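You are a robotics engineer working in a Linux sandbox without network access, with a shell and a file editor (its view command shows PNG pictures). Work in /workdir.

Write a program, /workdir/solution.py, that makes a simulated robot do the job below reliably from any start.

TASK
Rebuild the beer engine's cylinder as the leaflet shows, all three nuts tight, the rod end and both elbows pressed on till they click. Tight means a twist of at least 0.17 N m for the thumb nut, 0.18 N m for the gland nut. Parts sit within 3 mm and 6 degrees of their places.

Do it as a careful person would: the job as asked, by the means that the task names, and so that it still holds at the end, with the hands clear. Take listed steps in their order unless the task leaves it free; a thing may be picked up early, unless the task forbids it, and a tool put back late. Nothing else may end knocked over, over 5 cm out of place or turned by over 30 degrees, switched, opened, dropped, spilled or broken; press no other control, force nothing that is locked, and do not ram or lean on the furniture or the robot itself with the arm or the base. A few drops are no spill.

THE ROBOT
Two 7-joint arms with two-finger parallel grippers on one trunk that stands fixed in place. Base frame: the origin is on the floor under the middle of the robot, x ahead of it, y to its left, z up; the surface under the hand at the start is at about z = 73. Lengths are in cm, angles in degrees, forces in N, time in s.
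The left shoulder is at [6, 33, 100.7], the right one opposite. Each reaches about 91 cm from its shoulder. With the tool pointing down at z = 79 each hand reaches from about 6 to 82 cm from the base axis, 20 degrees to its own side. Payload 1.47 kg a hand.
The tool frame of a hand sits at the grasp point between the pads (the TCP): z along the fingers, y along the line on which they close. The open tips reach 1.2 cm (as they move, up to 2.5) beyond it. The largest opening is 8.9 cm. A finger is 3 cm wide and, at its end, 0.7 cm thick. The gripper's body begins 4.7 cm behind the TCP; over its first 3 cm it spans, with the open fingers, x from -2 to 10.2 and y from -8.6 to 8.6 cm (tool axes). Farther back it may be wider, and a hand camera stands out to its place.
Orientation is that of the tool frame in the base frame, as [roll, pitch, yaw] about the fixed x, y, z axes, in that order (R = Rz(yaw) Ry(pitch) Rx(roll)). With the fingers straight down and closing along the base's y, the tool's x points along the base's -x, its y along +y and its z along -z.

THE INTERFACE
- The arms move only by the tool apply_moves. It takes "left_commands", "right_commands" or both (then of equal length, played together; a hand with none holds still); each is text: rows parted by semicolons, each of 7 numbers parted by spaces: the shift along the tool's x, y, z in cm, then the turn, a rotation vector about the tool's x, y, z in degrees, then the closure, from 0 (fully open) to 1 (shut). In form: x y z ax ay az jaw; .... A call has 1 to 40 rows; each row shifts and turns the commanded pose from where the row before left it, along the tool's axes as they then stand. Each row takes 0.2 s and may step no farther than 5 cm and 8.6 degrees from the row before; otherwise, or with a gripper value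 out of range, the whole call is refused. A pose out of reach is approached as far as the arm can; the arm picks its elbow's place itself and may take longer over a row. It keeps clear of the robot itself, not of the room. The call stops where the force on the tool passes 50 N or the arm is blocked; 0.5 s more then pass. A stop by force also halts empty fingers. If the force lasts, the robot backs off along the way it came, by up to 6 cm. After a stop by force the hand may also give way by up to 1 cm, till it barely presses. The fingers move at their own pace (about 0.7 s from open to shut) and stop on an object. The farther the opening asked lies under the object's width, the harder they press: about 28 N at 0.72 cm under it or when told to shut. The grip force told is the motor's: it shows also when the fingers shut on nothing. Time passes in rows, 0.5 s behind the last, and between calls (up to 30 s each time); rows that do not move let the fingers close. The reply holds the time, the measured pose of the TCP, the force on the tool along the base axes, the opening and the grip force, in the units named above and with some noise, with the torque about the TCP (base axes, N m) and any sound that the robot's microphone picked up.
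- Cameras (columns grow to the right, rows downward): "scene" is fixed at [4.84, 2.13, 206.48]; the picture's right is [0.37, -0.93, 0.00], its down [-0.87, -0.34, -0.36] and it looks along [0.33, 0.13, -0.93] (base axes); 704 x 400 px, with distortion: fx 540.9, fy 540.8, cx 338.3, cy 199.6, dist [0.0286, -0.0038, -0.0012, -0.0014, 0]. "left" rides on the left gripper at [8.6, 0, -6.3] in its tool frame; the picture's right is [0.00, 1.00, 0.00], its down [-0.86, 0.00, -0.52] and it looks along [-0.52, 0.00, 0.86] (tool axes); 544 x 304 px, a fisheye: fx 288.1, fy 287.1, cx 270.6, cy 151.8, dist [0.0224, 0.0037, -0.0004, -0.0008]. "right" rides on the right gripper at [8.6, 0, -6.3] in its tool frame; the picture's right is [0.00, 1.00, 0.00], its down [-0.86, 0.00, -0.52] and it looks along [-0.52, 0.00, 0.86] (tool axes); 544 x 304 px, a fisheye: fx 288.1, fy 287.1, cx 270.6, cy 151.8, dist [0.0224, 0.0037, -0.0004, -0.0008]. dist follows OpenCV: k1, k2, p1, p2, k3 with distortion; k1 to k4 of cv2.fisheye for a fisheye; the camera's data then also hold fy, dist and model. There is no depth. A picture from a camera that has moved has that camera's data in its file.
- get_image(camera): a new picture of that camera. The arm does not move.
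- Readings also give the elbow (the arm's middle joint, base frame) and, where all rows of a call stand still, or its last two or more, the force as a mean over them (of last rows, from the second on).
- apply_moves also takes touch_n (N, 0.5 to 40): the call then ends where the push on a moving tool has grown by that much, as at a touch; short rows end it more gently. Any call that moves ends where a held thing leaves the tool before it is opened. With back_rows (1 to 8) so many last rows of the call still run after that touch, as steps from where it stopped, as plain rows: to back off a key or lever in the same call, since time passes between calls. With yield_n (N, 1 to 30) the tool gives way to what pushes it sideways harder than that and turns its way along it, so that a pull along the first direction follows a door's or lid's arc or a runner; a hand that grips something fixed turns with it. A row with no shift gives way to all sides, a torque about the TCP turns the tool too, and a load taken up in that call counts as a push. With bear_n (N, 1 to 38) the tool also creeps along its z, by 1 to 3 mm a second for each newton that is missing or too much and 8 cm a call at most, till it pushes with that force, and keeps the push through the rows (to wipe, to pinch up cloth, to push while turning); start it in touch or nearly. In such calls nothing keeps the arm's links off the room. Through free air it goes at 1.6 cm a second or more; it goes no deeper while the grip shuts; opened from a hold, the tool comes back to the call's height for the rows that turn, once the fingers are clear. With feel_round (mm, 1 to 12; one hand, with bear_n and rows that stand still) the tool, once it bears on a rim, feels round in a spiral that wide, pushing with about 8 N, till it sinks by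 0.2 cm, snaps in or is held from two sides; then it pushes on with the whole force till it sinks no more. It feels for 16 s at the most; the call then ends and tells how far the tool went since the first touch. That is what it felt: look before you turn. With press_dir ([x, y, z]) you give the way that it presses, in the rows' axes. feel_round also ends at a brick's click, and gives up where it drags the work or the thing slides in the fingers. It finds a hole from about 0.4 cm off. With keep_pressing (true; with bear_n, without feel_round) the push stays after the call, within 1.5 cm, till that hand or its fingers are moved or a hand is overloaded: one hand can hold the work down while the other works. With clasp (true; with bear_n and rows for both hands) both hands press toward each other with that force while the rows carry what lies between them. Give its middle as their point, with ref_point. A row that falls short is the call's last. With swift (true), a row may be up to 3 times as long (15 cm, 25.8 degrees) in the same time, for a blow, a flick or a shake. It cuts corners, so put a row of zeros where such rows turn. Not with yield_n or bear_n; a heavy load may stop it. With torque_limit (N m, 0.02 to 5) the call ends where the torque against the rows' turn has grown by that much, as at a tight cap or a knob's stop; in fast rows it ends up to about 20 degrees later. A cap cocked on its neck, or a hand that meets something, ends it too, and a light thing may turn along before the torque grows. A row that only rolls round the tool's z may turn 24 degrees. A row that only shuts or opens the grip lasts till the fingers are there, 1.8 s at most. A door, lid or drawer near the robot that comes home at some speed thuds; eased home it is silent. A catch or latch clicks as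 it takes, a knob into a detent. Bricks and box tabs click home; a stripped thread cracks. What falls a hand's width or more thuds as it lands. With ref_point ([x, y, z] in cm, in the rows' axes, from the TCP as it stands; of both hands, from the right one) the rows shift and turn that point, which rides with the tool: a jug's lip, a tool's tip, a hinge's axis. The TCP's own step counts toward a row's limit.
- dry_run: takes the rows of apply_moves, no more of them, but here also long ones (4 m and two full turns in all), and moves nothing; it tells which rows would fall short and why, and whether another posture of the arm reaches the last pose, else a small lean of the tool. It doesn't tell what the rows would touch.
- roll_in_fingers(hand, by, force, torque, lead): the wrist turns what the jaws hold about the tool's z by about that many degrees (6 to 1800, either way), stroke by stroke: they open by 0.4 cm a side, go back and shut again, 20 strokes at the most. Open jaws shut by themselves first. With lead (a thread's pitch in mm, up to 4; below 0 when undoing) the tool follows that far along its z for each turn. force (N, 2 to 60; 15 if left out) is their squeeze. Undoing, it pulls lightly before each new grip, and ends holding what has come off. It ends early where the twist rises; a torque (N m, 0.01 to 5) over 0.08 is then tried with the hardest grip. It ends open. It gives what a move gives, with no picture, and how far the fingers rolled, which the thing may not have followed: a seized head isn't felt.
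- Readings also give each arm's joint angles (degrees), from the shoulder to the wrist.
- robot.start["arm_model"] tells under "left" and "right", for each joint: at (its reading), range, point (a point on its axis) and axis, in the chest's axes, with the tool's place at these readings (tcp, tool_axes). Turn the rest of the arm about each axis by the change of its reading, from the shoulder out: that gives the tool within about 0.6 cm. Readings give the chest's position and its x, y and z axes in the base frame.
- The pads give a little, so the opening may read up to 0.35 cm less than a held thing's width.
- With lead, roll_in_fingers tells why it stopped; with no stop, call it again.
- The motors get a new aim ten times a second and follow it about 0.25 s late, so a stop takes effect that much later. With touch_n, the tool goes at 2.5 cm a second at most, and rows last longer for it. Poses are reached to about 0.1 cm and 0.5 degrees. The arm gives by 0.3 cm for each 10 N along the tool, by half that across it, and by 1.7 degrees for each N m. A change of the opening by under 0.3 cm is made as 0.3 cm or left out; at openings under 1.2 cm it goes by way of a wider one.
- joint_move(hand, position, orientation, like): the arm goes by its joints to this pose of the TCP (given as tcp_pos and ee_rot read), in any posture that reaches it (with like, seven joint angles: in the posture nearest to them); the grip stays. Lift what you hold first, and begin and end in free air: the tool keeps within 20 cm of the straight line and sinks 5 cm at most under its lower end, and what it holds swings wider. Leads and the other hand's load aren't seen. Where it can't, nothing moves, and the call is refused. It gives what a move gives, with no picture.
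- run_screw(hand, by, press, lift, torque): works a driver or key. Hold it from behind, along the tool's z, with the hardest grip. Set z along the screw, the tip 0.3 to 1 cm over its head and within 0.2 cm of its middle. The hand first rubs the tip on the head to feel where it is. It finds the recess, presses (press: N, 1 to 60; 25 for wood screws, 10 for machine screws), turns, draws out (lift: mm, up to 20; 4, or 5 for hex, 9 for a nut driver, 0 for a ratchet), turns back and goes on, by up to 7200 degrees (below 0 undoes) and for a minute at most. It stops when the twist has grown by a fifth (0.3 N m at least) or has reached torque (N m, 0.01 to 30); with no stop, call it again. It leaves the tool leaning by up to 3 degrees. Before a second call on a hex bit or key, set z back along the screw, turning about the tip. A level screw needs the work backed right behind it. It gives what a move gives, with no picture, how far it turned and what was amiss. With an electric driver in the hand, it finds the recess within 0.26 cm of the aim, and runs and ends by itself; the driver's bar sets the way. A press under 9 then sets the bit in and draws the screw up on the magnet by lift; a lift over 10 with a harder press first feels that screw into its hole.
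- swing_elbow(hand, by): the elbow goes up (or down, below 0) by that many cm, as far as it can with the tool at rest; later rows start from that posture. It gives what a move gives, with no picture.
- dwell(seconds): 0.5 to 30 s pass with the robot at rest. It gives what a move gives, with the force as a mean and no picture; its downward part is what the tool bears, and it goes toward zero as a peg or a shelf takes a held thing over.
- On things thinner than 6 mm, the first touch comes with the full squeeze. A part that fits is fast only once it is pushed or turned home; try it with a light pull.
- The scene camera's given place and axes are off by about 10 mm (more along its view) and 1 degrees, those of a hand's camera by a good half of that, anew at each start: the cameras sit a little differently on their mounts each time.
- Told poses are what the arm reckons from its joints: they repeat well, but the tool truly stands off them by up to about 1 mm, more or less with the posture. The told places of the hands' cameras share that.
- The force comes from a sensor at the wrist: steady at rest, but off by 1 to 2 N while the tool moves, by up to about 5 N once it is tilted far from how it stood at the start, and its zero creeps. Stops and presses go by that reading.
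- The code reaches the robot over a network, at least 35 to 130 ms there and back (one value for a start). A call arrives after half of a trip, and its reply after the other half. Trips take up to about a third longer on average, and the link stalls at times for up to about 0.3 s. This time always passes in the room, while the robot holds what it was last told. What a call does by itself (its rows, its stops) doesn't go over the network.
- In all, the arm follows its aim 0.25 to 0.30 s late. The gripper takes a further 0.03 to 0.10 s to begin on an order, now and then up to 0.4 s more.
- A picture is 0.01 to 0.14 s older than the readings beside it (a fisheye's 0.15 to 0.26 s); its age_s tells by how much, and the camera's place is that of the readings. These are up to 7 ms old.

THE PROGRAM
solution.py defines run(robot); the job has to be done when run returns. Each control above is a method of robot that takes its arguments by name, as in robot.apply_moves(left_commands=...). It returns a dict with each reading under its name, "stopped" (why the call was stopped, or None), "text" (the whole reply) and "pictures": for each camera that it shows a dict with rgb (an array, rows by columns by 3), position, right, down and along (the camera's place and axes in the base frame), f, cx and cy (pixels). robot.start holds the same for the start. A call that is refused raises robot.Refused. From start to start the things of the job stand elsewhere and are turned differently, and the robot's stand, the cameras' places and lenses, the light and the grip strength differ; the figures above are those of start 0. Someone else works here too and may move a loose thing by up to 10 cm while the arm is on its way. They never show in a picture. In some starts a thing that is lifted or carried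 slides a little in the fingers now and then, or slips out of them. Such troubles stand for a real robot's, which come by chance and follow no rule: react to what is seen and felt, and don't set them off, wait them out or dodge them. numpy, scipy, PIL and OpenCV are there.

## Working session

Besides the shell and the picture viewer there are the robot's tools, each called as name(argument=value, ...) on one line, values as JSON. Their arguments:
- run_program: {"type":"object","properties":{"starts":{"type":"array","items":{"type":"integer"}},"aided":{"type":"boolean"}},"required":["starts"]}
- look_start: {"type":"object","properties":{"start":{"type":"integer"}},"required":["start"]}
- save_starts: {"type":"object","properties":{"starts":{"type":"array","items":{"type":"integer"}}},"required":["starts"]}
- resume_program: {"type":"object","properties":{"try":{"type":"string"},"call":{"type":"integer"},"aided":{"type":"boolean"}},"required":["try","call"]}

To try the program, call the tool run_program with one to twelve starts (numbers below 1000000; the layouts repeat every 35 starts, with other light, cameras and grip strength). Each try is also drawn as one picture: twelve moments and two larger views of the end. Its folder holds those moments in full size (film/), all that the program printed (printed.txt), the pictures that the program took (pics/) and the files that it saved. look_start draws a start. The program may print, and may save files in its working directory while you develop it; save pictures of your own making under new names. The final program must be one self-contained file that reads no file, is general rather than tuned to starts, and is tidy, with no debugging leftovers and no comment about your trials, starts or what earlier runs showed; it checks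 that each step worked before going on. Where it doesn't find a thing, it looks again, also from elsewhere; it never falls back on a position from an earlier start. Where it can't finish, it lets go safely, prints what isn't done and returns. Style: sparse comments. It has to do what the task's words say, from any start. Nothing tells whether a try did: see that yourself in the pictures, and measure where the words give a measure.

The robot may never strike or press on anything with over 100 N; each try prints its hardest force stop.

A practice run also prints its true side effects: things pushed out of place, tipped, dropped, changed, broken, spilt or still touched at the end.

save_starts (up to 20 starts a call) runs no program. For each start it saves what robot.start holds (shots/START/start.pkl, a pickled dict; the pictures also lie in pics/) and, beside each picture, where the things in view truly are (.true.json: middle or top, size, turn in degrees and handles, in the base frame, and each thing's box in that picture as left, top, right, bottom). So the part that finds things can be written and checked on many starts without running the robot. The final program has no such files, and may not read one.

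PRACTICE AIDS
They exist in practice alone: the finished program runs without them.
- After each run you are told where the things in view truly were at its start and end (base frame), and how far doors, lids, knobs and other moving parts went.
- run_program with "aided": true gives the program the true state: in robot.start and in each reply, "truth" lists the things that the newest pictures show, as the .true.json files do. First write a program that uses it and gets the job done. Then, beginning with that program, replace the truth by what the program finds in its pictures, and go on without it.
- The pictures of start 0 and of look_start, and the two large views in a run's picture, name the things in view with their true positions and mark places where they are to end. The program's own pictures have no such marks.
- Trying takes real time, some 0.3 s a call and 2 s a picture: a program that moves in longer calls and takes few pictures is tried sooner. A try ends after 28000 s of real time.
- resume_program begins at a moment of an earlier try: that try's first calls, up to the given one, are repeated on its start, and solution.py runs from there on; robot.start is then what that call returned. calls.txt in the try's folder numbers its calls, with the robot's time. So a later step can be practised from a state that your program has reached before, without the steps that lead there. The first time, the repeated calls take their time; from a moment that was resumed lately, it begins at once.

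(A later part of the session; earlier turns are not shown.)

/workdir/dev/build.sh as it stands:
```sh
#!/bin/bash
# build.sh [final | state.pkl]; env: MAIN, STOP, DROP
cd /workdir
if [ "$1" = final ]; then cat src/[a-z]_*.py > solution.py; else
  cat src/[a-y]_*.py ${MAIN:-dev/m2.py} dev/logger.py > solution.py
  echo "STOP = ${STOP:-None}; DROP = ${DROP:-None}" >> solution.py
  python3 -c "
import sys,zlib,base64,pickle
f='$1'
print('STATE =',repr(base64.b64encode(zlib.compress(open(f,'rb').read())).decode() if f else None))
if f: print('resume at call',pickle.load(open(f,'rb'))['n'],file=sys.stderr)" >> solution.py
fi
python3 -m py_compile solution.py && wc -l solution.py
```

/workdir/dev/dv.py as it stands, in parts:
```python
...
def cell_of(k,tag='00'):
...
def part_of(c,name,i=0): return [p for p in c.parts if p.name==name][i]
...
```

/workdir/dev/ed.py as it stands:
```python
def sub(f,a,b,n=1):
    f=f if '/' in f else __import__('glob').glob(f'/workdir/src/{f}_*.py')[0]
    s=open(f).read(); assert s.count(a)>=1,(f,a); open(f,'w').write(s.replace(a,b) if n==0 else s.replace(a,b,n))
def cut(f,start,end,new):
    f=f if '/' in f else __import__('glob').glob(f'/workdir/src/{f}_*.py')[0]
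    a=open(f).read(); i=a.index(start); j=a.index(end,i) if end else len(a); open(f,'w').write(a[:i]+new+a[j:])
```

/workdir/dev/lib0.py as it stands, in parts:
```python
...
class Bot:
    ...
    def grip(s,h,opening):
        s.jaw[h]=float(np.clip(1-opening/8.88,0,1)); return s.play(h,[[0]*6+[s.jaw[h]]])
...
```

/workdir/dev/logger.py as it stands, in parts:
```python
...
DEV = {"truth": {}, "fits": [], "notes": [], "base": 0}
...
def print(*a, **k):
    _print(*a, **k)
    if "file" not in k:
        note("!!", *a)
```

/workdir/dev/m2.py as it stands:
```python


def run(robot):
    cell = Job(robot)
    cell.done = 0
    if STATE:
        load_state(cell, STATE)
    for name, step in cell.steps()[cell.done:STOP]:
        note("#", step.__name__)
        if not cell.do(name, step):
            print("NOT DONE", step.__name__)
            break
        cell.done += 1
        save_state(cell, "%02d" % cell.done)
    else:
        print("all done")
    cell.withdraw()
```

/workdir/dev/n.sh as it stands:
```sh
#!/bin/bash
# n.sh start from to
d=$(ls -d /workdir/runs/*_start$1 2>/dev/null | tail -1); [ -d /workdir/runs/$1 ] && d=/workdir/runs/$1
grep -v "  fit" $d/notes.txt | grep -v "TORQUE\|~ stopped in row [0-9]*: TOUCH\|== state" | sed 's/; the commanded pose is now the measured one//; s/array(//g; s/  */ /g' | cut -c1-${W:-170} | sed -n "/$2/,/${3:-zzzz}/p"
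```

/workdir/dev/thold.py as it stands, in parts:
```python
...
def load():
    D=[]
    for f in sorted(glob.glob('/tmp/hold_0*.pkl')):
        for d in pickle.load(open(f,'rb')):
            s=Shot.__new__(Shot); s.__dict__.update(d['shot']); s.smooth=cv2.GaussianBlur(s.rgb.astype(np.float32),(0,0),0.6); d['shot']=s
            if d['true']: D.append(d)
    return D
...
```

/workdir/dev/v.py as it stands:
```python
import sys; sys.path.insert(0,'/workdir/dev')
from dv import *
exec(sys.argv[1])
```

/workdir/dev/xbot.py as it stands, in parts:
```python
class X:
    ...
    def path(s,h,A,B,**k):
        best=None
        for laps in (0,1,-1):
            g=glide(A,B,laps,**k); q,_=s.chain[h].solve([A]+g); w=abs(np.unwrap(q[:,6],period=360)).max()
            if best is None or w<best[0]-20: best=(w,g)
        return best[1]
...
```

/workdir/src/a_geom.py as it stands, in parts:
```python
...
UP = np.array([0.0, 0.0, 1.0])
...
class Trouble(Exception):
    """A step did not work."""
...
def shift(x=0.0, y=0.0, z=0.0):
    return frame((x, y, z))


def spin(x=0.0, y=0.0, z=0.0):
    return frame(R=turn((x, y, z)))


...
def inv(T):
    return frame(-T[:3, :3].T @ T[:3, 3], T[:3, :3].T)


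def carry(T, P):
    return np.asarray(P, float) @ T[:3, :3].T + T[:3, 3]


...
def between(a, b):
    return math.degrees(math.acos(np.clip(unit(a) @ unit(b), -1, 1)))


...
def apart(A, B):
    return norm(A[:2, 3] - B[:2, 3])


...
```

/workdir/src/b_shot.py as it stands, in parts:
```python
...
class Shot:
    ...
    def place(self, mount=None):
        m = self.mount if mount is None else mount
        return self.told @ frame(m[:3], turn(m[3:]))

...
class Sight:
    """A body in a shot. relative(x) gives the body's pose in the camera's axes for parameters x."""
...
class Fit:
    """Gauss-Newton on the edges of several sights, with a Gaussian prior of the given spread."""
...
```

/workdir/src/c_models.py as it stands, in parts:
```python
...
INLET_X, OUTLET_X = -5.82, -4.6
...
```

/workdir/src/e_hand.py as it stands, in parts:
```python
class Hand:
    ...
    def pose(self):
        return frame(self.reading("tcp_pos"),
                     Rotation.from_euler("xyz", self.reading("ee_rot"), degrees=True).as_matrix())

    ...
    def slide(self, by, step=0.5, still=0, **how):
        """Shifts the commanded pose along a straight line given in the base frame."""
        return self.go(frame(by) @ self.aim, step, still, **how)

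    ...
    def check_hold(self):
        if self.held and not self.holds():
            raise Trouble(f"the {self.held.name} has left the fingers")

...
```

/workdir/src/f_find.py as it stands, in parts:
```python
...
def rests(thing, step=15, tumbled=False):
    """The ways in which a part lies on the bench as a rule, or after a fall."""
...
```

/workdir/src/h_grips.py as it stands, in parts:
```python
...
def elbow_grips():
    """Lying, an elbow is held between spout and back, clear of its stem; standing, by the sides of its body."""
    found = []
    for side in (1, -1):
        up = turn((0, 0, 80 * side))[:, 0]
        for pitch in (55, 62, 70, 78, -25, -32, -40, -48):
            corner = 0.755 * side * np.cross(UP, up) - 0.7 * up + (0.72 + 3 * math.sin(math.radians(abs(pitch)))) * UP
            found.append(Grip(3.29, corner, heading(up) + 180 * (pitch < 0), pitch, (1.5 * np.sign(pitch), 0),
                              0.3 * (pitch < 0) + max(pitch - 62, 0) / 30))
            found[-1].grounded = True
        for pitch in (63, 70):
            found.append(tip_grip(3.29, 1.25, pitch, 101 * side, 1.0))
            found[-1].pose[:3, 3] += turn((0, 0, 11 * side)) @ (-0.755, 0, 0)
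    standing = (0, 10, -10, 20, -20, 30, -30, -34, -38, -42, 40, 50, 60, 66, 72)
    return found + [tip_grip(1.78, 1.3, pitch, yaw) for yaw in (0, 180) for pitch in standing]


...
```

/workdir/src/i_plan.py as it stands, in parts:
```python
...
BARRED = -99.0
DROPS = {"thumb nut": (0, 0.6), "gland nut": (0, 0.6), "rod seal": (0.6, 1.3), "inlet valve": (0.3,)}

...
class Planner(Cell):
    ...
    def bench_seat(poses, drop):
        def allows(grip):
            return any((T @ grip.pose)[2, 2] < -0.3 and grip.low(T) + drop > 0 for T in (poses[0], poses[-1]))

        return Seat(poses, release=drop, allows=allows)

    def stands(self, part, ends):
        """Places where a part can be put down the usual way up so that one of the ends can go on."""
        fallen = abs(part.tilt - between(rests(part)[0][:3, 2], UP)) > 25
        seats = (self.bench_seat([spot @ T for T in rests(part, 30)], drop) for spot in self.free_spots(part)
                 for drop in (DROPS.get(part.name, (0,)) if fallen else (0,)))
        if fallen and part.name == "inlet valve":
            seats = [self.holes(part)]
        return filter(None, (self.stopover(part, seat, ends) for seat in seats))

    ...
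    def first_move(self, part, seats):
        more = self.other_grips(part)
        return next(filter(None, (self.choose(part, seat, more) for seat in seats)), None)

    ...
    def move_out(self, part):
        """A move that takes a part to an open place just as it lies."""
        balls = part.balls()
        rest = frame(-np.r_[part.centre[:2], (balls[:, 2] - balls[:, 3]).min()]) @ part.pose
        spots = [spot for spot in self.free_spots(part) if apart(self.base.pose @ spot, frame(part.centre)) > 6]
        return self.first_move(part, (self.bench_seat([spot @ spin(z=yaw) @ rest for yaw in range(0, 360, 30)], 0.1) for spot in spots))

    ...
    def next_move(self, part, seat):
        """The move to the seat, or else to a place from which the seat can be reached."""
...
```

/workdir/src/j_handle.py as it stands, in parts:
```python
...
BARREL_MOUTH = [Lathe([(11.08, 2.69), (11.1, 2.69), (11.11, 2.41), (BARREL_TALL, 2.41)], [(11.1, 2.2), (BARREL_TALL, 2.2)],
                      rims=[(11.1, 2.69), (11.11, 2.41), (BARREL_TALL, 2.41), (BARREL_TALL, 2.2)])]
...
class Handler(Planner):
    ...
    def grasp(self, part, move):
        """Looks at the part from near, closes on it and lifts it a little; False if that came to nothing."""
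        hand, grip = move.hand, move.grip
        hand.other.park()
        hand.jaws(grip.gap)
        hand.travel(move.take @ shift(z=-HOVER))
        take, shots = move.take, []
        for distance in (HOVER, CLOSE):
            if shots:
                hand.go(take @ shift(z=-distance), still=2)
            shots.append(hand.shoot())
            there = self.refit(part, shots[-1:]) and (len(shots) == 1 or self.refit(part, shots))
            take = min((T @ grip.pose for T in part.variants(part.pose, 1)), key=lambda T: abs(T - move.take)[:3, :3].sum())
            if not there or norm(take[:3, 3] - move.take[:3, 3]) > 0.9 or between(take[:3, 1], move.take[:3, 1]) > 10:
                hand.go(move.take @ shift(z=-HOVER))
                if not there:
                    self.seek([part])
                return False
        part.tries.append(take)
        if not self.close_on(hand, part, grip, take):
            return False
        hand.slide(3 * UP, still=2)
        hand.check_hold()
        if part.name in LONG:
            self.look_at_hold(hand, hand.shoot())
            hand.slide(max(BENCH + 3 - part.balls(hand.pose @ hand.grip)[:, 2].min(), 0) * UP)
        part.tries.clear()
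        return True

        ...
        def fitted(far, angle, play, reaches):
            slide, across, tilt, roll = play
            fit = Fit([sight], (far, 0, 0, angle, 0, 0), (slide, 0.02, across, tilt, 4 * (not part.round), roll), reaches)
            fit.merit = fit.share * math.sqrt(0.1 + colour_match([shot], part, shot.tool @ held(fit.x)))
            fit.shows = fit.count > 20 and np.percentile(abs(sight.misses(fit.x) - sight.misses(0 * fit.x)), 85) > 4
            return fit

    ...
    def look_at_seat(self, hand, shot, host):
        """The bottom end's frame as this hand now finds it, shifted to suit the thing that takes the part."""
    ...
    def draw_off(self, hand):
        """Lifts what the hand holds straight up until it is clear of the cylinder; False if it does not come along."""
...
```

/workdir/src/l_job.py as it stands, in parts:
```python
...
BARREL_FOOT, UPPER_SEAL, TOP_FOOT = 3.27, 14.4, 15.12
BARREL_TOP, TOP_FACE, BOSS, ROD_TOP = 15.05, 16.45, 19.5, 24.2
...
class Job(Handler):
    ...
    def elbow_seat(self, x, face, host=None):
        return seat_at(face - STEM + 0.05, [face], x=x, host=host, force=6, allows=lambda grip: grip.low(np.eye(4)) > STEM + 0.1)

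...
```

```bash
cd /workdir && grep -n "faint" src/*.py | cut -c1-200 && python3 - <<'E'
import sys; sys.path.insert(0,'dev')
from ed import *
sub('h','40, 50, 60, 66, 72)','40, 50, 60, 66, 72, 78)')
sub('i','''DROPS = {"thumb nut": (0, 0.6), "gland nut": (0, 0.6), "rod seal": (0.6, 1.3), "inlet valve": (0.3,)}''',
'''DROPS = {"thumb nut": (0, 0.6), "gland nut": (0, 0.6), "rod seal": (0.6, 1.3), "inlet valve": (0.3,),
         "inlet elbow": (0, 0.5, 1), "outlet elbow": (0, 0.5, 1)}''')
sub('i','''        fallen = abs(part.tilt - between(rests(part)[0][:3, 2], UP)) > 25
''','''        fallen = all(between(T[2, :3], part.pose[2, :3]) > 25 for T in rests(part, 360))
''')
E
sed -n '/def variants/,/def flip/p' src/c_models.py; sed -n '/def tilt/,+3p' src/c_models.py
bash dev/build.sh; cat > /tmp/b.py <<'E'
import sys; sys.path.insert(0,'/workdir/dev')
from dv import *
c,S=cell_of(1042,'15'); p=part_of(c,'outlet elbow'); B=inv(c.base.pose)
seat=c.elbow_seat(OUTLET_X,TOP_FACE,c.fitted('top end'))
for roll in (0,15,-30,45,-60,75,88):
  for yaw in (-74,100):
    p.pose=c.base.pose@shift(-20,24,0.88)@spin(z=yaw)@spin(y=90)@spin(z=roll)
    t=time.time(); m=c.next_move(p,seat)
    print(roll,yaw,'%.0fs'%(time.time()-t),m and (m.hand.name,round(m.grip.pitch),round(m.grip.width,1),'lean',round(between(m.take[:3,2],-UP)),'drop',m.seat.release,m.end[:3,3].round(1),m.end[2,:3].round(2)),flush=True)
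E
python3 /tmp/b.py 2>&1 | sed 's/np.float64//g'
```

```text
src/c_models.py:95:        self.faint = 0.17 if name == "barrel" else 0.3
src/f_find.py:21:    """The picture with its faint bluish tinges brought out."""
src/g_cell.py:165:            part.lost = fit is None or fit.merit < part.faint * (1.1 if near is None else 1.4)
src/j_handle.py:24:        if fit.count < 15 or fit.merit < part.faint:
src/j_handle.py:373:        return inv(pose) @ fit.pose if fit.merit > part.faint and fit.count > 15 else None
    def variants(self, pose, step=15):
        """The poses that look the same as this one; of a lying part only the one with its x upward."""
        if not self.round:
            return [pose]
        if abs(pose[2, 2]) < 0.6:
            return [pose @ spin(z=heading(pose[2]))]
        return [pose @ spin(z=yaw) for yaw in range(0, 360, step)]

    def flip(self):
    def tilt(self):
        return between(self.pose[:3, 2], UP)

    @property
3089 solution.py
0 -74 8s ('right', 66, 1.8, 'lean', 24, 'drop', 0.6, array([-20. ,   6. ,   1.1]), array([0., 0., 1.]))
0 100 7s ('left', 66, 1.8, 'lean', 24, 'drop', 0.6, array([-20. ,  -6. ,   1.1]), array([0., 0., 1.]))
15 -74 7s ('right', 78, 1.8, 'lean', 19, 'drop', 0.6, array([-20. ,  -6. ,   1.1]), array([0., 0., 1.]))
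15 100 7s ('left', 78, 1.8, 'lean', 19, 'drop', 0.6, array([-20. ,  -6. ,   1.1]), array([0., 0., 1.]))
-30 -74 28s ('right', 90, (3.3), 'lean', 12, 'drop', 0, array([-11.1, -21.5,   0.9]), array([ 0.21, -0.98,  0.  ]))
-30 100 27s ('left', 90, (3.3), 'lean', 12, 'drop', 0, array([ -8.5, -21.1,   0.9]), array([ 0.21, -0.98,  0.  ]))
45 -74 28s ('left', 58, (0.9), 'lean', 37, 'drop', 0, array([ -9.3, -18.4,   0.9]), array([0.21, 0.98, 0.  ]))
45 100 28s ('right', 90, (3.3), 'lean', 12, 'drop', 0, array([-11.8, -20.2,   0.9]), array([0.21, 0.98, 0.  ]))
-60 -74 29s ('left', 70, (0.9), 'lean', 20, 'drop', 0, array([-11.1, -21.5,   0.9]), array([ 0.21, -0.98,  0.  ]))
-60 100 28s ('left', 90, (3.3), 'lean', 35, 'drop', 0, array([-11.1, -21.5,   0.9]), array([ 0.21, -0.98,  0.  ]))
75 -74 7s ('right', 63, 3.3, 'lean', 27, 'drop', 0.6, array([-20. ,   6. ,   1.1]), array([0., 0., 1.]))
75 100 7s ('left', 63, 3.3, 'lean', 27, 'drop', 0.6, array([-20. ,  -6. ,   1.1]), array([0., 0., 1.]))
88 -74 8s ('right', -48, 3.3, 'lean', 43, 'drop', 0.6, array([-20. ,  -6. ,   1.1]), array([0., 0., 1.]))
88 100 7s ('left', 55, 3.3, 'lean', 37, 'drop', 0.6, array([-20. ,  -6. ,   1.1]), array([0., 0., 1.]))
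```

```bash
cd /workdir && cat runs/03[45]_*/notes.txt | grep " seated " | sed -E 's/^\[[0-9]+\] +seated ([a-z ]+) \(.* merit ([0-9.]+) n.*/\1,\2/' | python3 -c "
import sys,collections,numpy as np
d=collections.defaultdict(list)
for l in sys.stdin:
    try: n,m=l.strip().split(','); d[n].append(float(m))
    except: pass
for n,v in d.items(): print(n,len(v),np.sort(v)[:9])"
```

```text
inlet valve 24 [0.46 0.52 0.54 0.57 0.58 0.58 0.63 0.64 0.65]
barrel seal 107 [0.07 0.16 0.17 0.17 0.17 0.21 0.29 0.31 0.34]
barrel 24 [0.24 0.25 0.27 0.27 0.28 0.28 0.29 0.29 0.29]
piston 24 [0.39 0.4  0.41 0.41 0.43 0.43 0.45 0.45 0.46]
piston flap 43 [0. 0. 0. 0. 0. 0. 0. 0. 0.]
top end 23 [0.63 0.64 0.66 0.66 0.67 0.67 0.7  0.7  0.71]
thumb nut 46 [0.39 0.44 0.57 0.61 0.65 0.67 0.68 0.69 0.7 ]
rod seal 31 [0.08 0.09 0.09 0.1  0.2  0.2  0.24 0.28 0.32]
gland nut 23 [0.41 0.43 0.44 0.46 0.48 0.51 0.52 0.53 0.54]
inlet elbow 71 [0.19 0.19 0.19 0.19 0.19 0.2  0.2  0.2  0.21]
outlet elbow 54 [0.06 0.34 0.35 0.38 0.42 0.43 0.46 0.46 0.5 ]
rod end 32 [0.11 0.14 0.14 0.15 0.17 0.19 0.22 0.24 0.24]
```

```bash
cd /workdir && python3 - <<'E'
import sys; sys.path.insert(0,'dev')
from ed import *
sub('j','''        return inv(pose) @ fit.pose if fit.merit > part.faint and fit.count > 15 else None''',
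'''        return inv(pose) @ fit.pose if fit.merit > part.faint * (1 if len(shots) > 1 else 1.3) and fit.count > 15 else None''')
sub('j','''        hand.slide(3 * UP, still=2)
        hand.check_hold()
''','''        hand.slide(3 * UP, still=2)
        hand.check_hold()
        if apart(hand.pose @ hand.grip, self.base.pose) < 8 and not self.draw_off(hand):
            raise Trouble(f"the {part.name} does not come free")
''')
sub('i','''        return self.first_move(part, (self.bench_seat([spot @ spin(z=yaw) @ rest for yaw in range(0, 360, 30)], 0.1) for spot in spots))''',
'''        yaws = self.chance.uniform(0, 360, (len(spots), 1)) + np.arange(0, 181, 30)
        return self.first_move(part, (self.bench_seat([spot @ spin(z=yaw) @ rest for yaw in row], 0.1)
                                      for spot, row in zip(spots, yaws)))''')
E
grep -h "seated piston flap" runs/035_*/notes.txt | cut -c1-170 | head -12; bash dev/build.sh runs/035_start1043/state_07.pkl
```

```text
[187] seated piston flap (-0.0,-0.1,6.0-6.8 y-98 t0) saw None merit 0.22 n 60
[191] seated piston flap (-0.0,-0.1,6.0-6.8 y-98 t0) saw (array([-0.03,  0.08, -0.04]), 'tilt 1 yaw -0.0') merit 0.00 n 0
[213] seated piston flap (-0.1,0.1,6.0-6.8 y69 t0) saw None merit 0.20 n 64
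[217] seated piston flap (-0.1,0.1,6.0-6.8 y69 t0) saw (array([ 0.01, -0.08,  0.07]), 'tilt 0 yaw 0.0') merit 0.00 n 0
[168] seated piston flap (-0.1,-0.1,6.0-6.8 y45 t0) saw None merit 0.29 n 59
[172] seated piston flap (-0.1,-0.1,6.0-6.8 y45 t0) saw (array([-0.07,  0.06,  0.07]), 'tilt 1 yaw 0.0') merit 0.00 n 0
[180] seated piston flap (-0.1,0.1,6.0-6.8 y28 t0) saw None merit 0.25 n 61
[186] seated piston flap (-0.1,0.1,6.0-6.8 y28 t0) saw (array([-0.01, -0.05,  0.01]), 'tilt 1 yaw 0.0') merit 0.00 n 0
[205] seated piston flap (0.1,-0.0,6.0-6.8 y146 t0) saw (array([-0.  , -0.  , -0.11]), 'tilt 0 yaw -0.0') merit 0.54 n 60
[302] seated piston flap (-0.1,0.0,6.0-6.8 y-14 t0) saw None merit 0.15 n 61
[306] seated piston flap (-0.1,0.0,6.0-6.8 y-14 t0) saw (array([ 0.02, -0.16,  0.15]), 'tilt 1 yaw -0.0') merit 0.00 n 0
[254] seated piston flap (0.1,0.1,6.0-6.8 y87 t0) saw None merit 0.08 n 66
3093 solution.pyresume at call 230
```

```bash
cd /workdir && ls dev; grep -n "seated" -B8 -A3 dev/log*.py | cut -c1-220 | head -40
```

```text
bias.py
build.sh
col1.py
crop.py
dv.py
ed.py
fake.py
keep
lib0.py
logger.py
m1.py
m2.py
m3.py
m4.py
m_survey.py
meas1.py
meas2.py
meas3.py
meas4.py
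meas5.py
mkhold.py
mkset.py
mont.py
n.sh
off.py
off2.py
offall.sh
replay.py
steps.py
t1.py
t10.py
t11.py
t12.py
t13.py
t14.py
t2.py
t3.py
t4.py
t5.py
t6.py
t7.py
t8.py
t9.py
tbar.py
tcal.py
tflap.py
thold.py
thold2.py
tnut.py
tri.py
tsurvey.py
tyaw.py
v.py
x1.py
x2.py
x_lib.py
xbot.py
yaw_cases.pkl
151-_wrap(Handler, "move_aside", lambda self, m, part, ends=None: note("aside", part.name, m and (m.hand.name, "lean %.0f w%.1f g%.1f c%.1f s%.1f" % (between(m.take[:3, 2], -UP), m.grip.width, m.grip.gap, m.grip.cost, m.
152-_wrap(Handler, "drag_clear", lambda self, r, part: note("dragged", part.name))
153-_Trouble_init = Trouble.__init__
154-Trouble.__init__ = lambda self, *a: (note("trouble", *a), _Trouble_init(self, *a))[1]
155-_wrap(Handler, "close_on", lambda self, r, hand, *a: note("close", r, hand.opening, hand.reading("grasp_force"), _hold_error(hand)))
156-_wrap(Handler, "look_at_hold", lambda self, r, hand, *a: note("hold", _hold_error(hand)))
157-_wrap(Handler, "lower", lambda self, r, hand, *a: note("lower %.2f" % r, hand.push, _hold_error(hand)))
158-_wrap(Handler, "feel", lambda self, r, hand, *a: note("feel", hand.pose[:3, 3], hand.push, _hold_error(hand)))
159:_wrap(Handler, "misfit", lambda self, r, hand, part, *a, **k: note("seated", part.name, rel(self, part.name, part.centre), "saw", None if r is None else (r[:3, 3].round(2), "tilt %.0f yaw %.1f" % (between(r[:3, 2], U
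160-_judged = judged_fit
161-
162-
```

```bash
cd /workdir && sed -n 159,170p dev/logger.py
```

```text
_wrap(Handler, "misfit", lambda self, r, hand, part, *a, **k: note("seated", part.name, rel(self, part.name, part.centre), "saw", None if r is None else (r[:3, 3].round(2), "tilt %.0f yaw %.1f" % (between(r[:3, 2], UP), heading(r[:3, 0]))), "merit %.2f n %d" % DEV["judged"]))
_judged = judged_fit


def judged_fit(*a, **k):
    f = _judged(*a, **k)
    DEV["judged"] = (f.merit, f.count)
    return f


_wrap(Handler, "sidestep", lambda self, r, hand, goal: note("sidestep", r, goal[:2, 3], _hold_error(hand)))
_wrap(Handler, "rod_tip", lambda self, r, piston: note("tip", r, rel(self, "piston", piston.centre)))
```

```bash
cd /workdir && python3 - <<'E'
s=open('dev/logger.py').read()
s=s.replace('''    DEV["judged"] = (f.merit, f.count)
    return f
''','''    DEV["judged"] = max(DEV.get("judged", (0, 0)), (f.merit, f.count), key=lambda m: m[0] * min(m[1], 40))
    return f


_misfit = Handler.misfit
Handler.misfit = lambda self, *a, **k: (DEV.pop("judged", None), _misfit(self, *a, **k))[1]
''')
open('dev/logger.py','w').write(s)
E
STOP=9 bash dev/build.sh runs/035_start1043/state_07.pkl
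```

```text
3097 solution.pyresume at call 230
```

resume_program(try="035_start1043", call=230, aided=true)

```text
start 1043: the program ran to its end; ended at 561 s after 80 calls; force stops 0; side effects: none; picture: runs/036_start1043/film.png
truly, at the start (base frame, cm): inlet valve middle [41.0, -10.8, 74.4], turned 13.0 degrees; barrel seal middle [44.9, 29.6, 73.3], turned -80.0 degrees; barrel seal middle [54.4, 29.6, 73.3], turned 76.0 degrees; cylinder barrel middle [48.4, 49.2, 78.9], turned 104.0 degrees; piston middle [71.0, 17.0, 83.5], turned -65.0 degrees; piston flap middle [66.8, 24.4, 73.4], turned -164.0 degrees; top end middle [60.4, -12.3, 75.2], turned -144.0 degrees; rod seal middle [46.6, 9.9, 73.5], turned 67.0 degrees; thumb nut middle [52.7, 19.9, 73.9], turned -99.0 degrees; thumb nut middle [46.5, -3.5, 73.9], turned 84.0 degrees; gland nut middle [36.5, 17.2, 74.0], turned -22.0 degrees; rod end middle [44.1, -16.5, 73.9], turned -154.0 degrees; inlet elbow middle [38.0, 24.2, 73.7], turned 37.0 degrees; outlet elbow middle [50.7, 1.3, 73.7], turned -67.0 degrees
truly, at the end (base frame, cm): barrel seal middle [60.7, 7.1, 76.5], turned -15.0 degrees; cylinder barrel middle [60.6, 7.0, 82.1], turned 29.0 degrees; piston middle [60.7, 7.0, 86.7], turned -80.0 degrees; piston flap middle [60.6, 6.9, 79.4], turned -142.0 degrees; top end middle [59.3, 7.0, 90.3], turned -90.0 degrees; rod seal middle [46.6, 9.9, 73.5], turned 67.0 degrees; thumb nut middle [52.7, 19.9, 73.9], turned -99.0 degrees; thumb nut middle [46.5, -3.5, 73.9], turned 84.0 degrees; gland nut middle [36.5, 17.2, 74.0], turned -22.0 degrees; rod end middle [44.1, -16.5, 73.9], turned -154.0 degrees; inlet elbow middle [38.0, 24.2, 73.7], turned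 37.0 degrees; outlet elbow middle [50.7, 1.3, 73.7], turned -67.0 degrees; blue stopper middle [51.3, -63.5, 76.4], turned 90.0 degrees
all done
real 193 cpu 7
```

```bash
cd /workdir && W=150 dev/n.sh 1043 "# upper_seal" "zzz" | head -20; W=150 dev/n.sh 035_start1043 "# barrel" "# upper_seal" | head -30;  python3 dev/v.py "truths('035_start1043','cylinder barrel',100,352)" | head -20
```

```text
[230] # upper_seal
[230] move barrel seal right p50 w0.6 s2.1 
[243] close True 0.44 25.8 err [ 0. -0.11 0.08] tilt 1/0
[246] hold err [ 0.03 -0.07 0.05] tilt 0/1
[251] lower 0.49 [0.37 0.26 0.74] err [ 0.04 -0.13 0.07] tilt 2/0
[254] seated barrel seal (-0.1,0.1,14.4-15.1 y-93 t0) saw ([ 0.01, -0.12, -0.03]), 'tilt 2 yaw -0.0') merit 0.76 n 197
[271] press True 0.03:4 0.02:9 0.03:13 0.02:17 0.03:5 0.04:3 
[276] seated barrel seal (-0.2,0.1,14.4-15.1 y-93 t0) saw ([ 0.01, -0.15, -0.02]), 'tilt 0 yaw 0.0') merit 0.79 n 224
[276] # top_end
[280] tip [-0.19 -0.06 0. ] (-0.2,-0.0,3.2-24.2 y-80 t0)
[280] move top end left p15 w2.6 s3.4 
[288] close True 2.6 25.9 err [ 0.04 -0.03 0.04] tilt 0/0
[291] hold err [ 0.04 -0.04 0.05] tilt 0/0
[296] lower 0.60 [-0.34 0.02 0.32] err [ 0.02 -0. 0.01] tilt 0/0
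[304] press True 0.09:0 0.01:4 0.00:8 0.00:12 0.00:15 0.00:5 0.01:3 0.00:0 err [-0.01 0.02 0.01] tilt 0/0
[307] seated top end (-1.5,-0.0,15.1-19.5 y-90 t0) saw ([ 0.06, -0.05, 0. ]), 'tilt 1 yaw 0.1') merit 0.70 n 431
[307] !! all done
[310] !! real 193 cpu 7
[151] # barrel
[151] move barrel left p0 w5.4 s4.3 
[161] close True 5.41 25.4 err [0.03 0.01 0.02] tilt 0/0
[163] hold err [-0.05 -0.01 -0.02] tilt 0/0
[166] hold err [-0.02 -0. 0.08] tilt 0/0
[169] lower 0.20 [0. 0.35 1.41] err [-0.05 -0.05 0.04] tilt 0/0
[180] press True 0.20:6 0.16:9 0.15:12 0.15:16 -0.13:16 -0.13:20 -0.14:24 -0.54:23 -0.49:4 -0.48:2 -0.48:1 err [-0.03 0.04 0.52] tilt 1/1
[183] seated barrel (-0.1,0.1,3.3-15.1 y28 t0) saw ([0.01, 0.08, 0.06]), 'tilt 1 yaw -0.0') merit 0.31 n 295
[183] # piston
[183] move piston left p0 w1.0 s4.3 
[191] close True 0.99 27.3 err [-0.02 -0.04 -0.01] tilt 0/0
[193] hold err [-0.05 -0.04 0. ] tilt 0/0
[196] hold err [-0.01 -0.09 -0.01] tilt 0/0
[200] lower 0.02 [-0.5 0.14 2.69] err [-0.05 0.01 -0.03] tilt 0/0
[203] seated piston (-0.2,-0.0,3.2-24.2 y-80 t0) saw ([-0.07, -0. , 0.03]), 'tilt 1 yaw -0.0') merit 0.43 n 215
[203] # flap
[207] tip [-0.21 -0.07 0. ] (-0.2,-0.0,3.2-24.2 y-80 t0)
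[207] move piston flap left p0 w3.4 s4.2 
[215] close True 3.29 6.3 err [-0.02 -0.02 0.04] tilt 0/0
[218] hold err [-0.05 0.02 0.04] tilt 0/0
[223] lower 12.87 [-0.04 -0.14 -0.03] err [-0.06 0.01 0.07] tilt 0/0
[224] ~ heard: thud
[226] seated piston flap (-0.2,-0.1,6.0-6.8 y-142 t0) saw None merit 0.19 n 60
[230] seated piston flap (-0.2,-0.1,6.0-6.8 y-142 t0) saw ([0.12, 0.05, 0.06]), 'tilt 0 yaw -0.0') merit 0.00 n 0
[230] # upper_seal
100 apply_moves [([48.4, 49.2, 78.9], 104.0, 0)]
162 apply_moves [([48.3, 49.2, 81.9], 104.0, 0)]
165 apply_moves [([60.8, 7.0, 86.1], 29.0, 0)]
167 apply_moves [([60.7, 7.0, 85.0], 29.0, 0)]
169 apply_moves [([60.8, 7.0, 82.4], 28.0, 0)]
172 apply_moves [([60.8, 7.0, 82.4], 28.0, 1)]
173 apply_moves [([60.9, 6.9, 82.4], 28.0, 1)]
174 apply_moves [([60.9, 7.0, 82.2], 28.0, 0)]
177 apply_moves [([60.9, 7.0, 82.1], 28.0, 0)]
178 apply_moves [([60.7, 7.1, 82.2], 28.0, 0)]
180 apply_moves [([60.7, 7.1, 82.2], 28.0, 1)]
181 apply_moves [([60.7, 7.1, 82.2], 28.0, 0)]
199 apply_moves [([60.6, 7.1, 82.2], 29.0, 0)]
200 apply_moves [([60.6, 7.0, 82.2], 29.0, 0)]
251 apply_moves [([60.7, 7.0, 82.2], 29.0, 0)]
252 apply_moves [([60.5, 7.1, 82.2], 31.0, 2)]
253 apply_moves [([60.7, 7.0, 82.1], 31.0, 0)]
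270 apply_moves [([60.7, 7.0, 82.2], 31.0, 0)]
271 apply_moves [([60.6, 7.0, 82.2], 31.0, 0)]
273 apply_moves [([60.7, 7.0, 82.1], 31.0, 0)]
```

```bash
cd /workdir && sed -n '/^class Sight/,$p' src/b_shot.py && sed -n '/def sight/,+8p' src/c_models.py && sed -n '/^def cell_of/,+16p' dev/dv.py
```

```text
class Sight:
    """A body in a shot. relative(x) gives the body's pose in the camera's axes for parameters x."""

    def __init__(self, shot, solids, relative, screens=(), clear=False, masked=True):
        self.shot, self.image, self.solids, self.relative = shot, shot.smooth, solids, relative
        self.screens, self.clear, self.masked = screens, clear, masked

    def outline(self, x):
        shot, T = self.shot, self.relative(x)
        eye = inv(T)[:3, 3]
        step = max(0.08, 3.0 * norm(eye) / shot.focal[0])
        parts = [s.edges(eye, step) for s in self.solids]
        P, tangent = np.vstack([p for p, _ in parts]), np.vstack([t for _, t in parts])
        uv = shot.lens(carry(T, P))
        keep = shot.sees(uv, 3) if self.masked else ((uv > 3) & (uv < shot.size - 4)).all(1)
        P, tangent, uv = P[keep], tangent[keep], uv[keep]
        keep = np.ones(len(P), bool)
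        if len(P) and not self.clear:
            keep &= ~hidden(self.solids, P, eye)
        keep[keep] = ~screened(self.screens, carry(shot.place() @ T, P[keep]), shot.place()[:3, 3])
        self.P, tangent, self.uv = P[keep], tangent[keep], uv[keep]
        self.along = unit(shot.lens(carry(T, self.P + 0.01 * tangent)) - self.uv)
        self.normal = self.along[:, ::-1] * (1, -1)

    def profiles(self, reach):
        """The strength of the colour step at half-pixel offsets across each outline point."""
        offsets = np.arange(-reach - 1, reach + 1.01, 0.5)
        line = self.uv[:, None] + offsets[:, None] * self.normal[:, None]
        colour = sum(sample(self.image, line + k * self.along[:, None]) for k in (-1, 0, 1)) / 3
        step = np.linalg.norm(colour[:, 2:] - colour[:, :-2], axis=2)
        return offsets[1:-1], step, step / (colour[:, 1:-1].mean(2) + 40)

    def match(self, x, reach):
        self.outline(x)
        if not len(self.P):
            self.target, self.weight = self.uv, np.zeros(0)
            return
        offsets, step, contrast = self.profiles(reach)
        a, b, c = step[:, :-2], step[:, 1:-1], step[:, 2:]
        offsets, contrast = offsets[1:-1], contrast[:, 1:-1]
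        merit = ((b >= a) & (b > c)) * np.sqrt(contrast) * np.exp(-0.6 * (offsets / reach) ** 2)
        i, j = np.arange(len(b)), merit.argmax(1)
        a, b, c = a[i, j], b[i, j], c[i, j]
        offset = offsets[j] + 0.25 * np.clip((c - a) / (2 * b - a - c + 1e-6), -1, 1)
        self.target = self.uv + offset[:, None] * self.normal
        self.weight = (merit[i, j] > 0) * np.clip((contrast[i, j] - 0.025) / 0.08, 0, 1)

    def misses(self, x):
        return ((self.shot.lens(carry(self.relative(x), self.P)) - self.target) * self.normal).sum(1)


class Fit:
    """Gauss-Newton on the edges of several sights, with a Gaussian prior of the given spread."""

    def __init__(self, sights, start, spread, reaches=(5, 4, 3, 2, 2, 1.5), centre=None, matched=False):
        x, spread = np.array(start, float), np.array(spread, float)
        centre = x.copy() if centre is None else np.array(centre, float)
        free = np.flatnonzero(spread > 0)
        stiff = 1 / spread[free] ** 2
        for reach in reaches:
            for s in () if matched else sights:
                s.match(x, reach)
            weight = np.concatenate([s.weight for s in sights])
            miss = np.concatenate([s.misses(x) for s in sights])
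            J = np.stack([np.concatenate([s.misses(x + 1e-3 * np.eye(len(x))[k]) for s in sights]) - miss
                          for k in free], 1) * 1e3
            d = np.zeros(len(free))
            for scale in (0.6, 0.4, 0.3, 0.3):
                w = 0.5 * weight / (1 + ((miss + J @ d) / (scale * reach)) ** 2) ** 2
                H = (J.T * w) @ J + np.diag(stiff)
                d = -np.linalg.solve(H, (J.T * w) @ miss + stiff * (x - centre)[free])
            x[free] += d
        self.x, self.count = x, len(miss)
        self.error = np.zeros(len(x))
        self.error[free] = np.sqrt(np.diag(np.linalg.inv(H)))
        self.shares = [float(np.mean(s.weight * (abs(s.misses(x)) < 0.9))) if len(s.weight) else 0.0 for s in sights]
        self.share = float(np.mean(weight * (abs(miss + J @ d) < 0.9))) if len(miss) else 0.0
    def sight(self, shot, relative, screens=()):
        sight = Sight(shot, self.solids, relative, screens)
        if self.name == "barrel":
            sight.image = glassy(shot)
        return sight

    def variants(self, pose, step=15):
        """The poses that look the same as this one; of a lying part only the one with its x upward."""
        if not self.round:
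def cell_of(k,tag='00'):
    d=rundir(k); st=pickle.load(open(f'{d}/state_{tag}.pkl','rb')); log=load_log(k)
    class R: pass
    r=R(); r.start=dict(log[0][2],arm_model=st['model']); c=Job(r)
    for h,x in zip(c.hands,st['hands']): h.__dict__.update(x)
    for t,x in zip(c.things,st['things']): t.__dict__.update(x)
    c.workers=[h for h in c.hands if h.name in st['workers']]; c.floor=st['floor']
    c.plan=Plan(st['origin'],(-36,34),(-42,58),0.2); c.top=np.unpackbits(st['top'])[:c.plan.P[...,0].size].reshape(c.plan.P.shape[:2])
    b,_=pickle.load(open(d+'/fits.pkl','rb'))
    m={h.name:h.mount for h in c.hands}; m['scene']=np.zeros(6)
    c.log={i+b:x for i,x in enumerate(log)}
    return c,{s.call+b:s for s in log_shots(log,m)}
def part_of(c,name,i=0): return [p for p in c.parts if p.name==name][i]
def draw_on(shots,part,pose=None,sc=380):
    T=part.pose if pose is None else pose; ims=[]
    for s in shots:
        try: ims.append(draw([Sight(s,part.solids,lambda x,s=s: inv(s.place())@T,clear=part.name=='barrel')],0,sc,25))
```

```bash
cd /workdir && bash dev/build.sh && cat > /tmp/c.py <<'E'
import sys,re; sys.path.insert(0,'/workdir/dev')
from dv import *
FIX=pickle.load(open('/workdir/dev/keep/fix.pkl','rb'))
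E=[]
for d in sorted(glob.glob('runs/'+sys.argv[1])):
    k=os.path.basename(d); notes=open(d+'/notes.txt').read()
    a,b,e=[int(re.search(r'\[(\d+)\] +# '+n,notes).group(1)) for n in ('flap','upper_seal','(top_end|zz)|\[(\d+)\] +!! NOT')[:2]]+[0]
    c,S=cell_of(k,'07'); p=part_of(c,'barrel'); F=FIX[int(k.split('start')[1])%35]
    tr=[t['centre'] for n in range(a,b+8) if isinstance(c.log[n][2],dict) for t in c.log[n][2].get('truth') or [] if t['name']=='cylinder barrel']
    true=carry(inv(F),np.mean(tr,0))[:2]
    sh=[s for n,s in S.items() if a<=n<=b and apart(s.place(),c.base.pose)<30]
    out=[]
    for group in (sh[:2],sh[-2:]):
        h=[h for h in c.hands if h.name==group[0].cam][0]
        bases=[c.look_at_seat(h,s,None) for s in group]
        for solids,im in ((p.solids,glassy),(BARREL_MOUTH,lambda s:np.maximum(3*(s.smooth-cv2.GaussianBlur(s.smooth,(0,0),8))+100,0))):
            sights=[]
            for s,B in zip(group,bases):
                g=Sight(s,solids,lambda x,v=inv(s.place())@B: v@shift(x[0],x[1],BARREL_FOOT),clear=solids is BARREL_MOUTH); g.image=im(s); sights.append(g)
            f=max((Fit(sights,x,(0.15,0.15),(3,2,2,1.5),centre=(0,0)) for x in product((0,-.15,.15),repeat=2)),key=lambda f:f.share)
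            out.append(np.r_[f.x-true,f.share])
    E.append(np.r_[true,np.concatenate(out)]); print(k,true.round(2),*[o.round(2) for o in out],flush=True)
print(np.sqrt((np.array(E)**2).mean(0)).round(3))
E
python3 /tmp/c.py '035*' 2>&1 | tail -14
```

```text
3097 solution.py
  a,b,e=[int(re.search(r'\[(\d+)\] +# '+n,notes).group(1)) for n in ('flap','upper_seal','(top_end|zz)|\[(\d+)\] +!! NOT')[:2]]+[0]
035_start1015 [-0.77  0.68] [ 0.72 -0.68  0.56] [ 0.73 -0.69  0.57] [ 0.75 -0.65  0.67] [ 0.75 -0.63  0.63]
035_start1016 [ 1.36 -0.54] [-1.43  0.56  0.68] [-1.43  0.53  0.68] [-1.41  0.54  0.71] [-1.41  0.55  0.64]
035_start1017 [0.23 0.03] [-0.28 -0.09  0.67] [-0.29 -0.05  0.69] [-0.21 -0.08  0.66] [-0.22 -0.04  0.69]
035_start1027 [0.13 0.28] [-0.24 -0.27  0.55] [-0.23 -0.26  0.58] [-0.14 -0.28  0.65] [-0.16 -0.26  0.66]
035_start1030 [ 0.77 -0.32] [-0.8   0.32  0.46] [-0.8   0.29  0.59] [-0.79  0.3   0.68] [-0.78  0.31  0.69]
035_start1035 [-0.31 -0.29] [0.26 0.23 0.56] [0.27 0.24 0.56] [0.32 0.29 0.57] [0.31 0.29 0.47]
035_start1037 [ 0.01 -0.32] [-0.05  0.33  0.45] [-0.04  0.34  0.55] [-0.12  0.36  0.57] [-0.08  0.42  0.55]
035_start1038 [-0.93  0.01] [0.83 0.06 0.61] [0.85 0.05 0.59] [0.9  0.1  0.64] [0.89 0.09 0.6 ]
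035_start1040 [0.36 0.11] [-0.46 -0.1   0.5 ] [-0.43 -0.12  0.53] [-0.44 -0.1   0.56] [-0.46 -0.08  0.53]
035_start1042 [0.85 0.65] [-0.94 -0.6   0.54] [-0.97 -0.63  0.56] [-0.94 -0.59  0.63] [-0.95 -0.58  0.63]
035_start1043 [-0.13 -0.18] [-0.01  0.23  0.58] [0.02 0.21 0.55] [-0.    0.2   0.67] [-0.    0.21  0.62]
035_start1044 [-0.13  0.42] [ 0.15 -0.43  0.51] [ 0.16 -0.46  0.5 ] [ 0.15 -0.41  0.54] [ 0.21 -0.44  0.52]
[0.642 0.383 0.659 0.38  0.561 0.665 0.383 0.582 0.664 0.373 0.631 0.663 0.378 0.607]
```

```bash
cd /workdir && sed -n '/^def rel/,+14p' dev/logger.py; python3 - <<'E'
import re
s=open('/tmp/c.py').read()
s=s.replace("true=carry(inv(F),np.mean(tr,0))[:2]","""nuts=[t['centre'] for n in range(b,max(c.log)) if isinstance(c.log[n][2],dict) for t in c.log[n][2].get('truth') or [] if t['name']=='thumb nut' and 90.2<t['centre'][2]<90.7]
    nuts=carry(inv(c.base.pose),np.array(nuts)) if nuts else None
    mid=(nuts[nuts[:,1]>0].mean(0)+nuts[nuts[:,1]<0].mean(0))/2 if nuts is not None else carry(inv(c.base.pose),(60.8,7.03,0))
    true=(carry(inv(c.base.pose),np.mean(tr,0))-mid)[:2]""").replace(""",'(top_end|zz)|\\[(\\d+)\\] +!! NOT')[:2]""",")")
open('/tmp/c.py','w').write(s)
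E
python3 /tmp/c.py '03[45]*' 2>&1 | tail -25
```

```text
def rel(cell, name, near=None):
    B = inv(cell.base.pose)
    if not true(name): return "unseen"
    t = min(true(name), key=lambda t: norm(np.array(t[0]) - near))
    p = carry(B, t[0])
    return "(%.1f,%.1f,%.1f-%.1f y%.0f t%.0f)" % (p[0], p[1], t[1][0] - 73, t[1][1] - 73, wrap(t[2] - heading(cell.base.pose[:3, 0])), t[3])


def _hold_error(hand):
    if hand.held is None or not true(hand.held.name): return ""
    c = carry(hand.pose @ hand.grip, hand.held.middle)
    t = min(true(hand.held.name), key=lambda t: norm(np.array(t[0]) - c))
    return f"err {(np.array(t[0]) - c).round(2)} tilt {t[3]:.0f}/{between((hand.pose @ hand.grip)[:3, 2], UP):.0f}"


034_start11 [-0.  0.] [ 0.02 -0.03  0.63] [ 0.07 -0.02  0.6 ] [ 0.01 -0.06  0.65] [-0.14 -0.07  0.6 ]
034_start13 [-0.1  0.1] [-0.03 -0.06  0.63] [-0.04 -0.08  0.66] [-0.02 -0.07  0.66] [-0.01 -0.07  0.68]
034_start14 [-0. -0.] [-0.01 -0.06  0.59] [ 0.02 -0.07  0.62] [-0.01 -0.07  0.59] [-0.01 -0.07  0.66]
034_start16 [-0.1  0.1] [ 0.02 -0.08  0.68] [ 0.05 -0.09  0.68] [ 0.03 -0.07  0.63] [ 0.04 -0.05  0.65]
034_start17 [0. 0.] [-0.03 -0.01  0.57] [-0.05 -0.04  0.64] [-0.02  0.    0.6 ] [-0.03 -0.04  0.7 ]
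034_start18 [-0.1  0.1] [ 0.03 -0.03  0.58] [ 0.01 -0.06  0.61] [ 0.08 -0.05  0.6 ] [ 0.04 -0.12  0.67]
034_start19 [-0.1 -0. ] [0.05 0.01 0.64] [ 0.03 -0.01  0.69] [0.04 0.01 0.58] [0.04 0.02 0.54]
034_start21 [-0.  0.] [-0.04 -0.04  0.6 ] [ 0.05 -0.05  0.65] [-0.07 -0.05  0.5 ] [-0.17  0.05  0.43]
034_start22 [-0.   0.1] [ 0.02 -0.05  0.51] [ 0.04 -0.04  0.54] [ 0.03 -0.05  0.6 ] [ 0.   -0.09  0.63]
034_start5 [0. 0.] [-0.07 -0.02  0.56] [-0.11  0.21  0.46] [-0.02 -0.03  0.71] [ 0.03 -0.11  0.7 ]
034_start6 [ 0. -0.] [ 0.02 -0.03  0.56] [ 0.02 -0.03  0.57] [ 0.   -0.03  0.54] [0.01 0.   0.56]
034_start7 [-0.1  0.1] [ 0.06 -0.07  0.49] [ 0.07 -0.09  0.58] [ 0.12 -0.07  0.61] [ 0.11 -0.09  0.59]
035_start1015 [-0. -0.] [-0.05  0.    0.56] [-0.04 -0.01  0.57] [-0.02  0.04  0.67] [-0.02  0.05  0.63]
035_start1016 [-0.1  0. ] [0.03 0.02 0.68] [ 0.03 -0.    0.68] [0.05 0.01 0.71] [0.05 0.02 0.64]
035_start1017 [-0.04 -0.04] [-0.02 -0.03  0.67] [-0.03  0.01  0.69] [ 0.05 -0.02  0.66] [0.04 0.03 0.69]
035_start1027 [-0.11  0.04] [-0.01 -0.02  0.55] [ 0.   -0.01  0.58] [ 0.09 -0.03  0.65] [ 0.08 -0.01  0.66]
035_start1030 [-0.  0.] [-0.03  0.    0.46] [-0.03 -0.02  0.59] [-0.02 -0.02  0.68] [-0.01 -0.01  0.69]
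035_start1035 [-0.1 -0.1] [0.05 0.04 0.56] [0.06 0.05 0.56] [0.11 0.09 0.57] [0.1  0.09 0.47]
035_start1037 [-0.  0.] [-0.04  0.01  0.45] [-0.03  0.02  0.55] [-0.11  0.04  0.57] [-0.08  0.1   0.55]
035_start1038 [-0.1  0.1] [ 0.01 -0.03  0.61] [ 0.03 -0.04  0.59] [0.07 0.   0.64] [ 0.06 -0.    0.6 ]
035_start1040 [-0.1 -0. ] [0.   0.01 0.5 ] [ 0.03 -0.01  0.53] [0.02 0.01 0.56] [0.   0.03 0.53]
035_start1042 [-0.1  0.1] [ 0.01 -0.06  0.54] [-0.02 -0.09  0.56] [ 0.01 -0.04  0.63] [-0.01 -0.03  0.63]
035_start1043 [-0.2  -0.03] [0.05 0.08 0.58] [0.08 0.06 0.55] [0.07 0.05 0.67] [0.07 0.06 0.62]
035_start1044 [0.  0.1] [ 0.02 -0.11  0.51] [ 0.03 -0.14  0.5 ] [ 0.02 -0.09  0.54] [ 0.08 -0.12  0.52]
[0.08  0.062 0.035 0.046 0.575 0.046 0.07  0.598 0.058 0.048 0.62  0.067 0.066 0.615]
```

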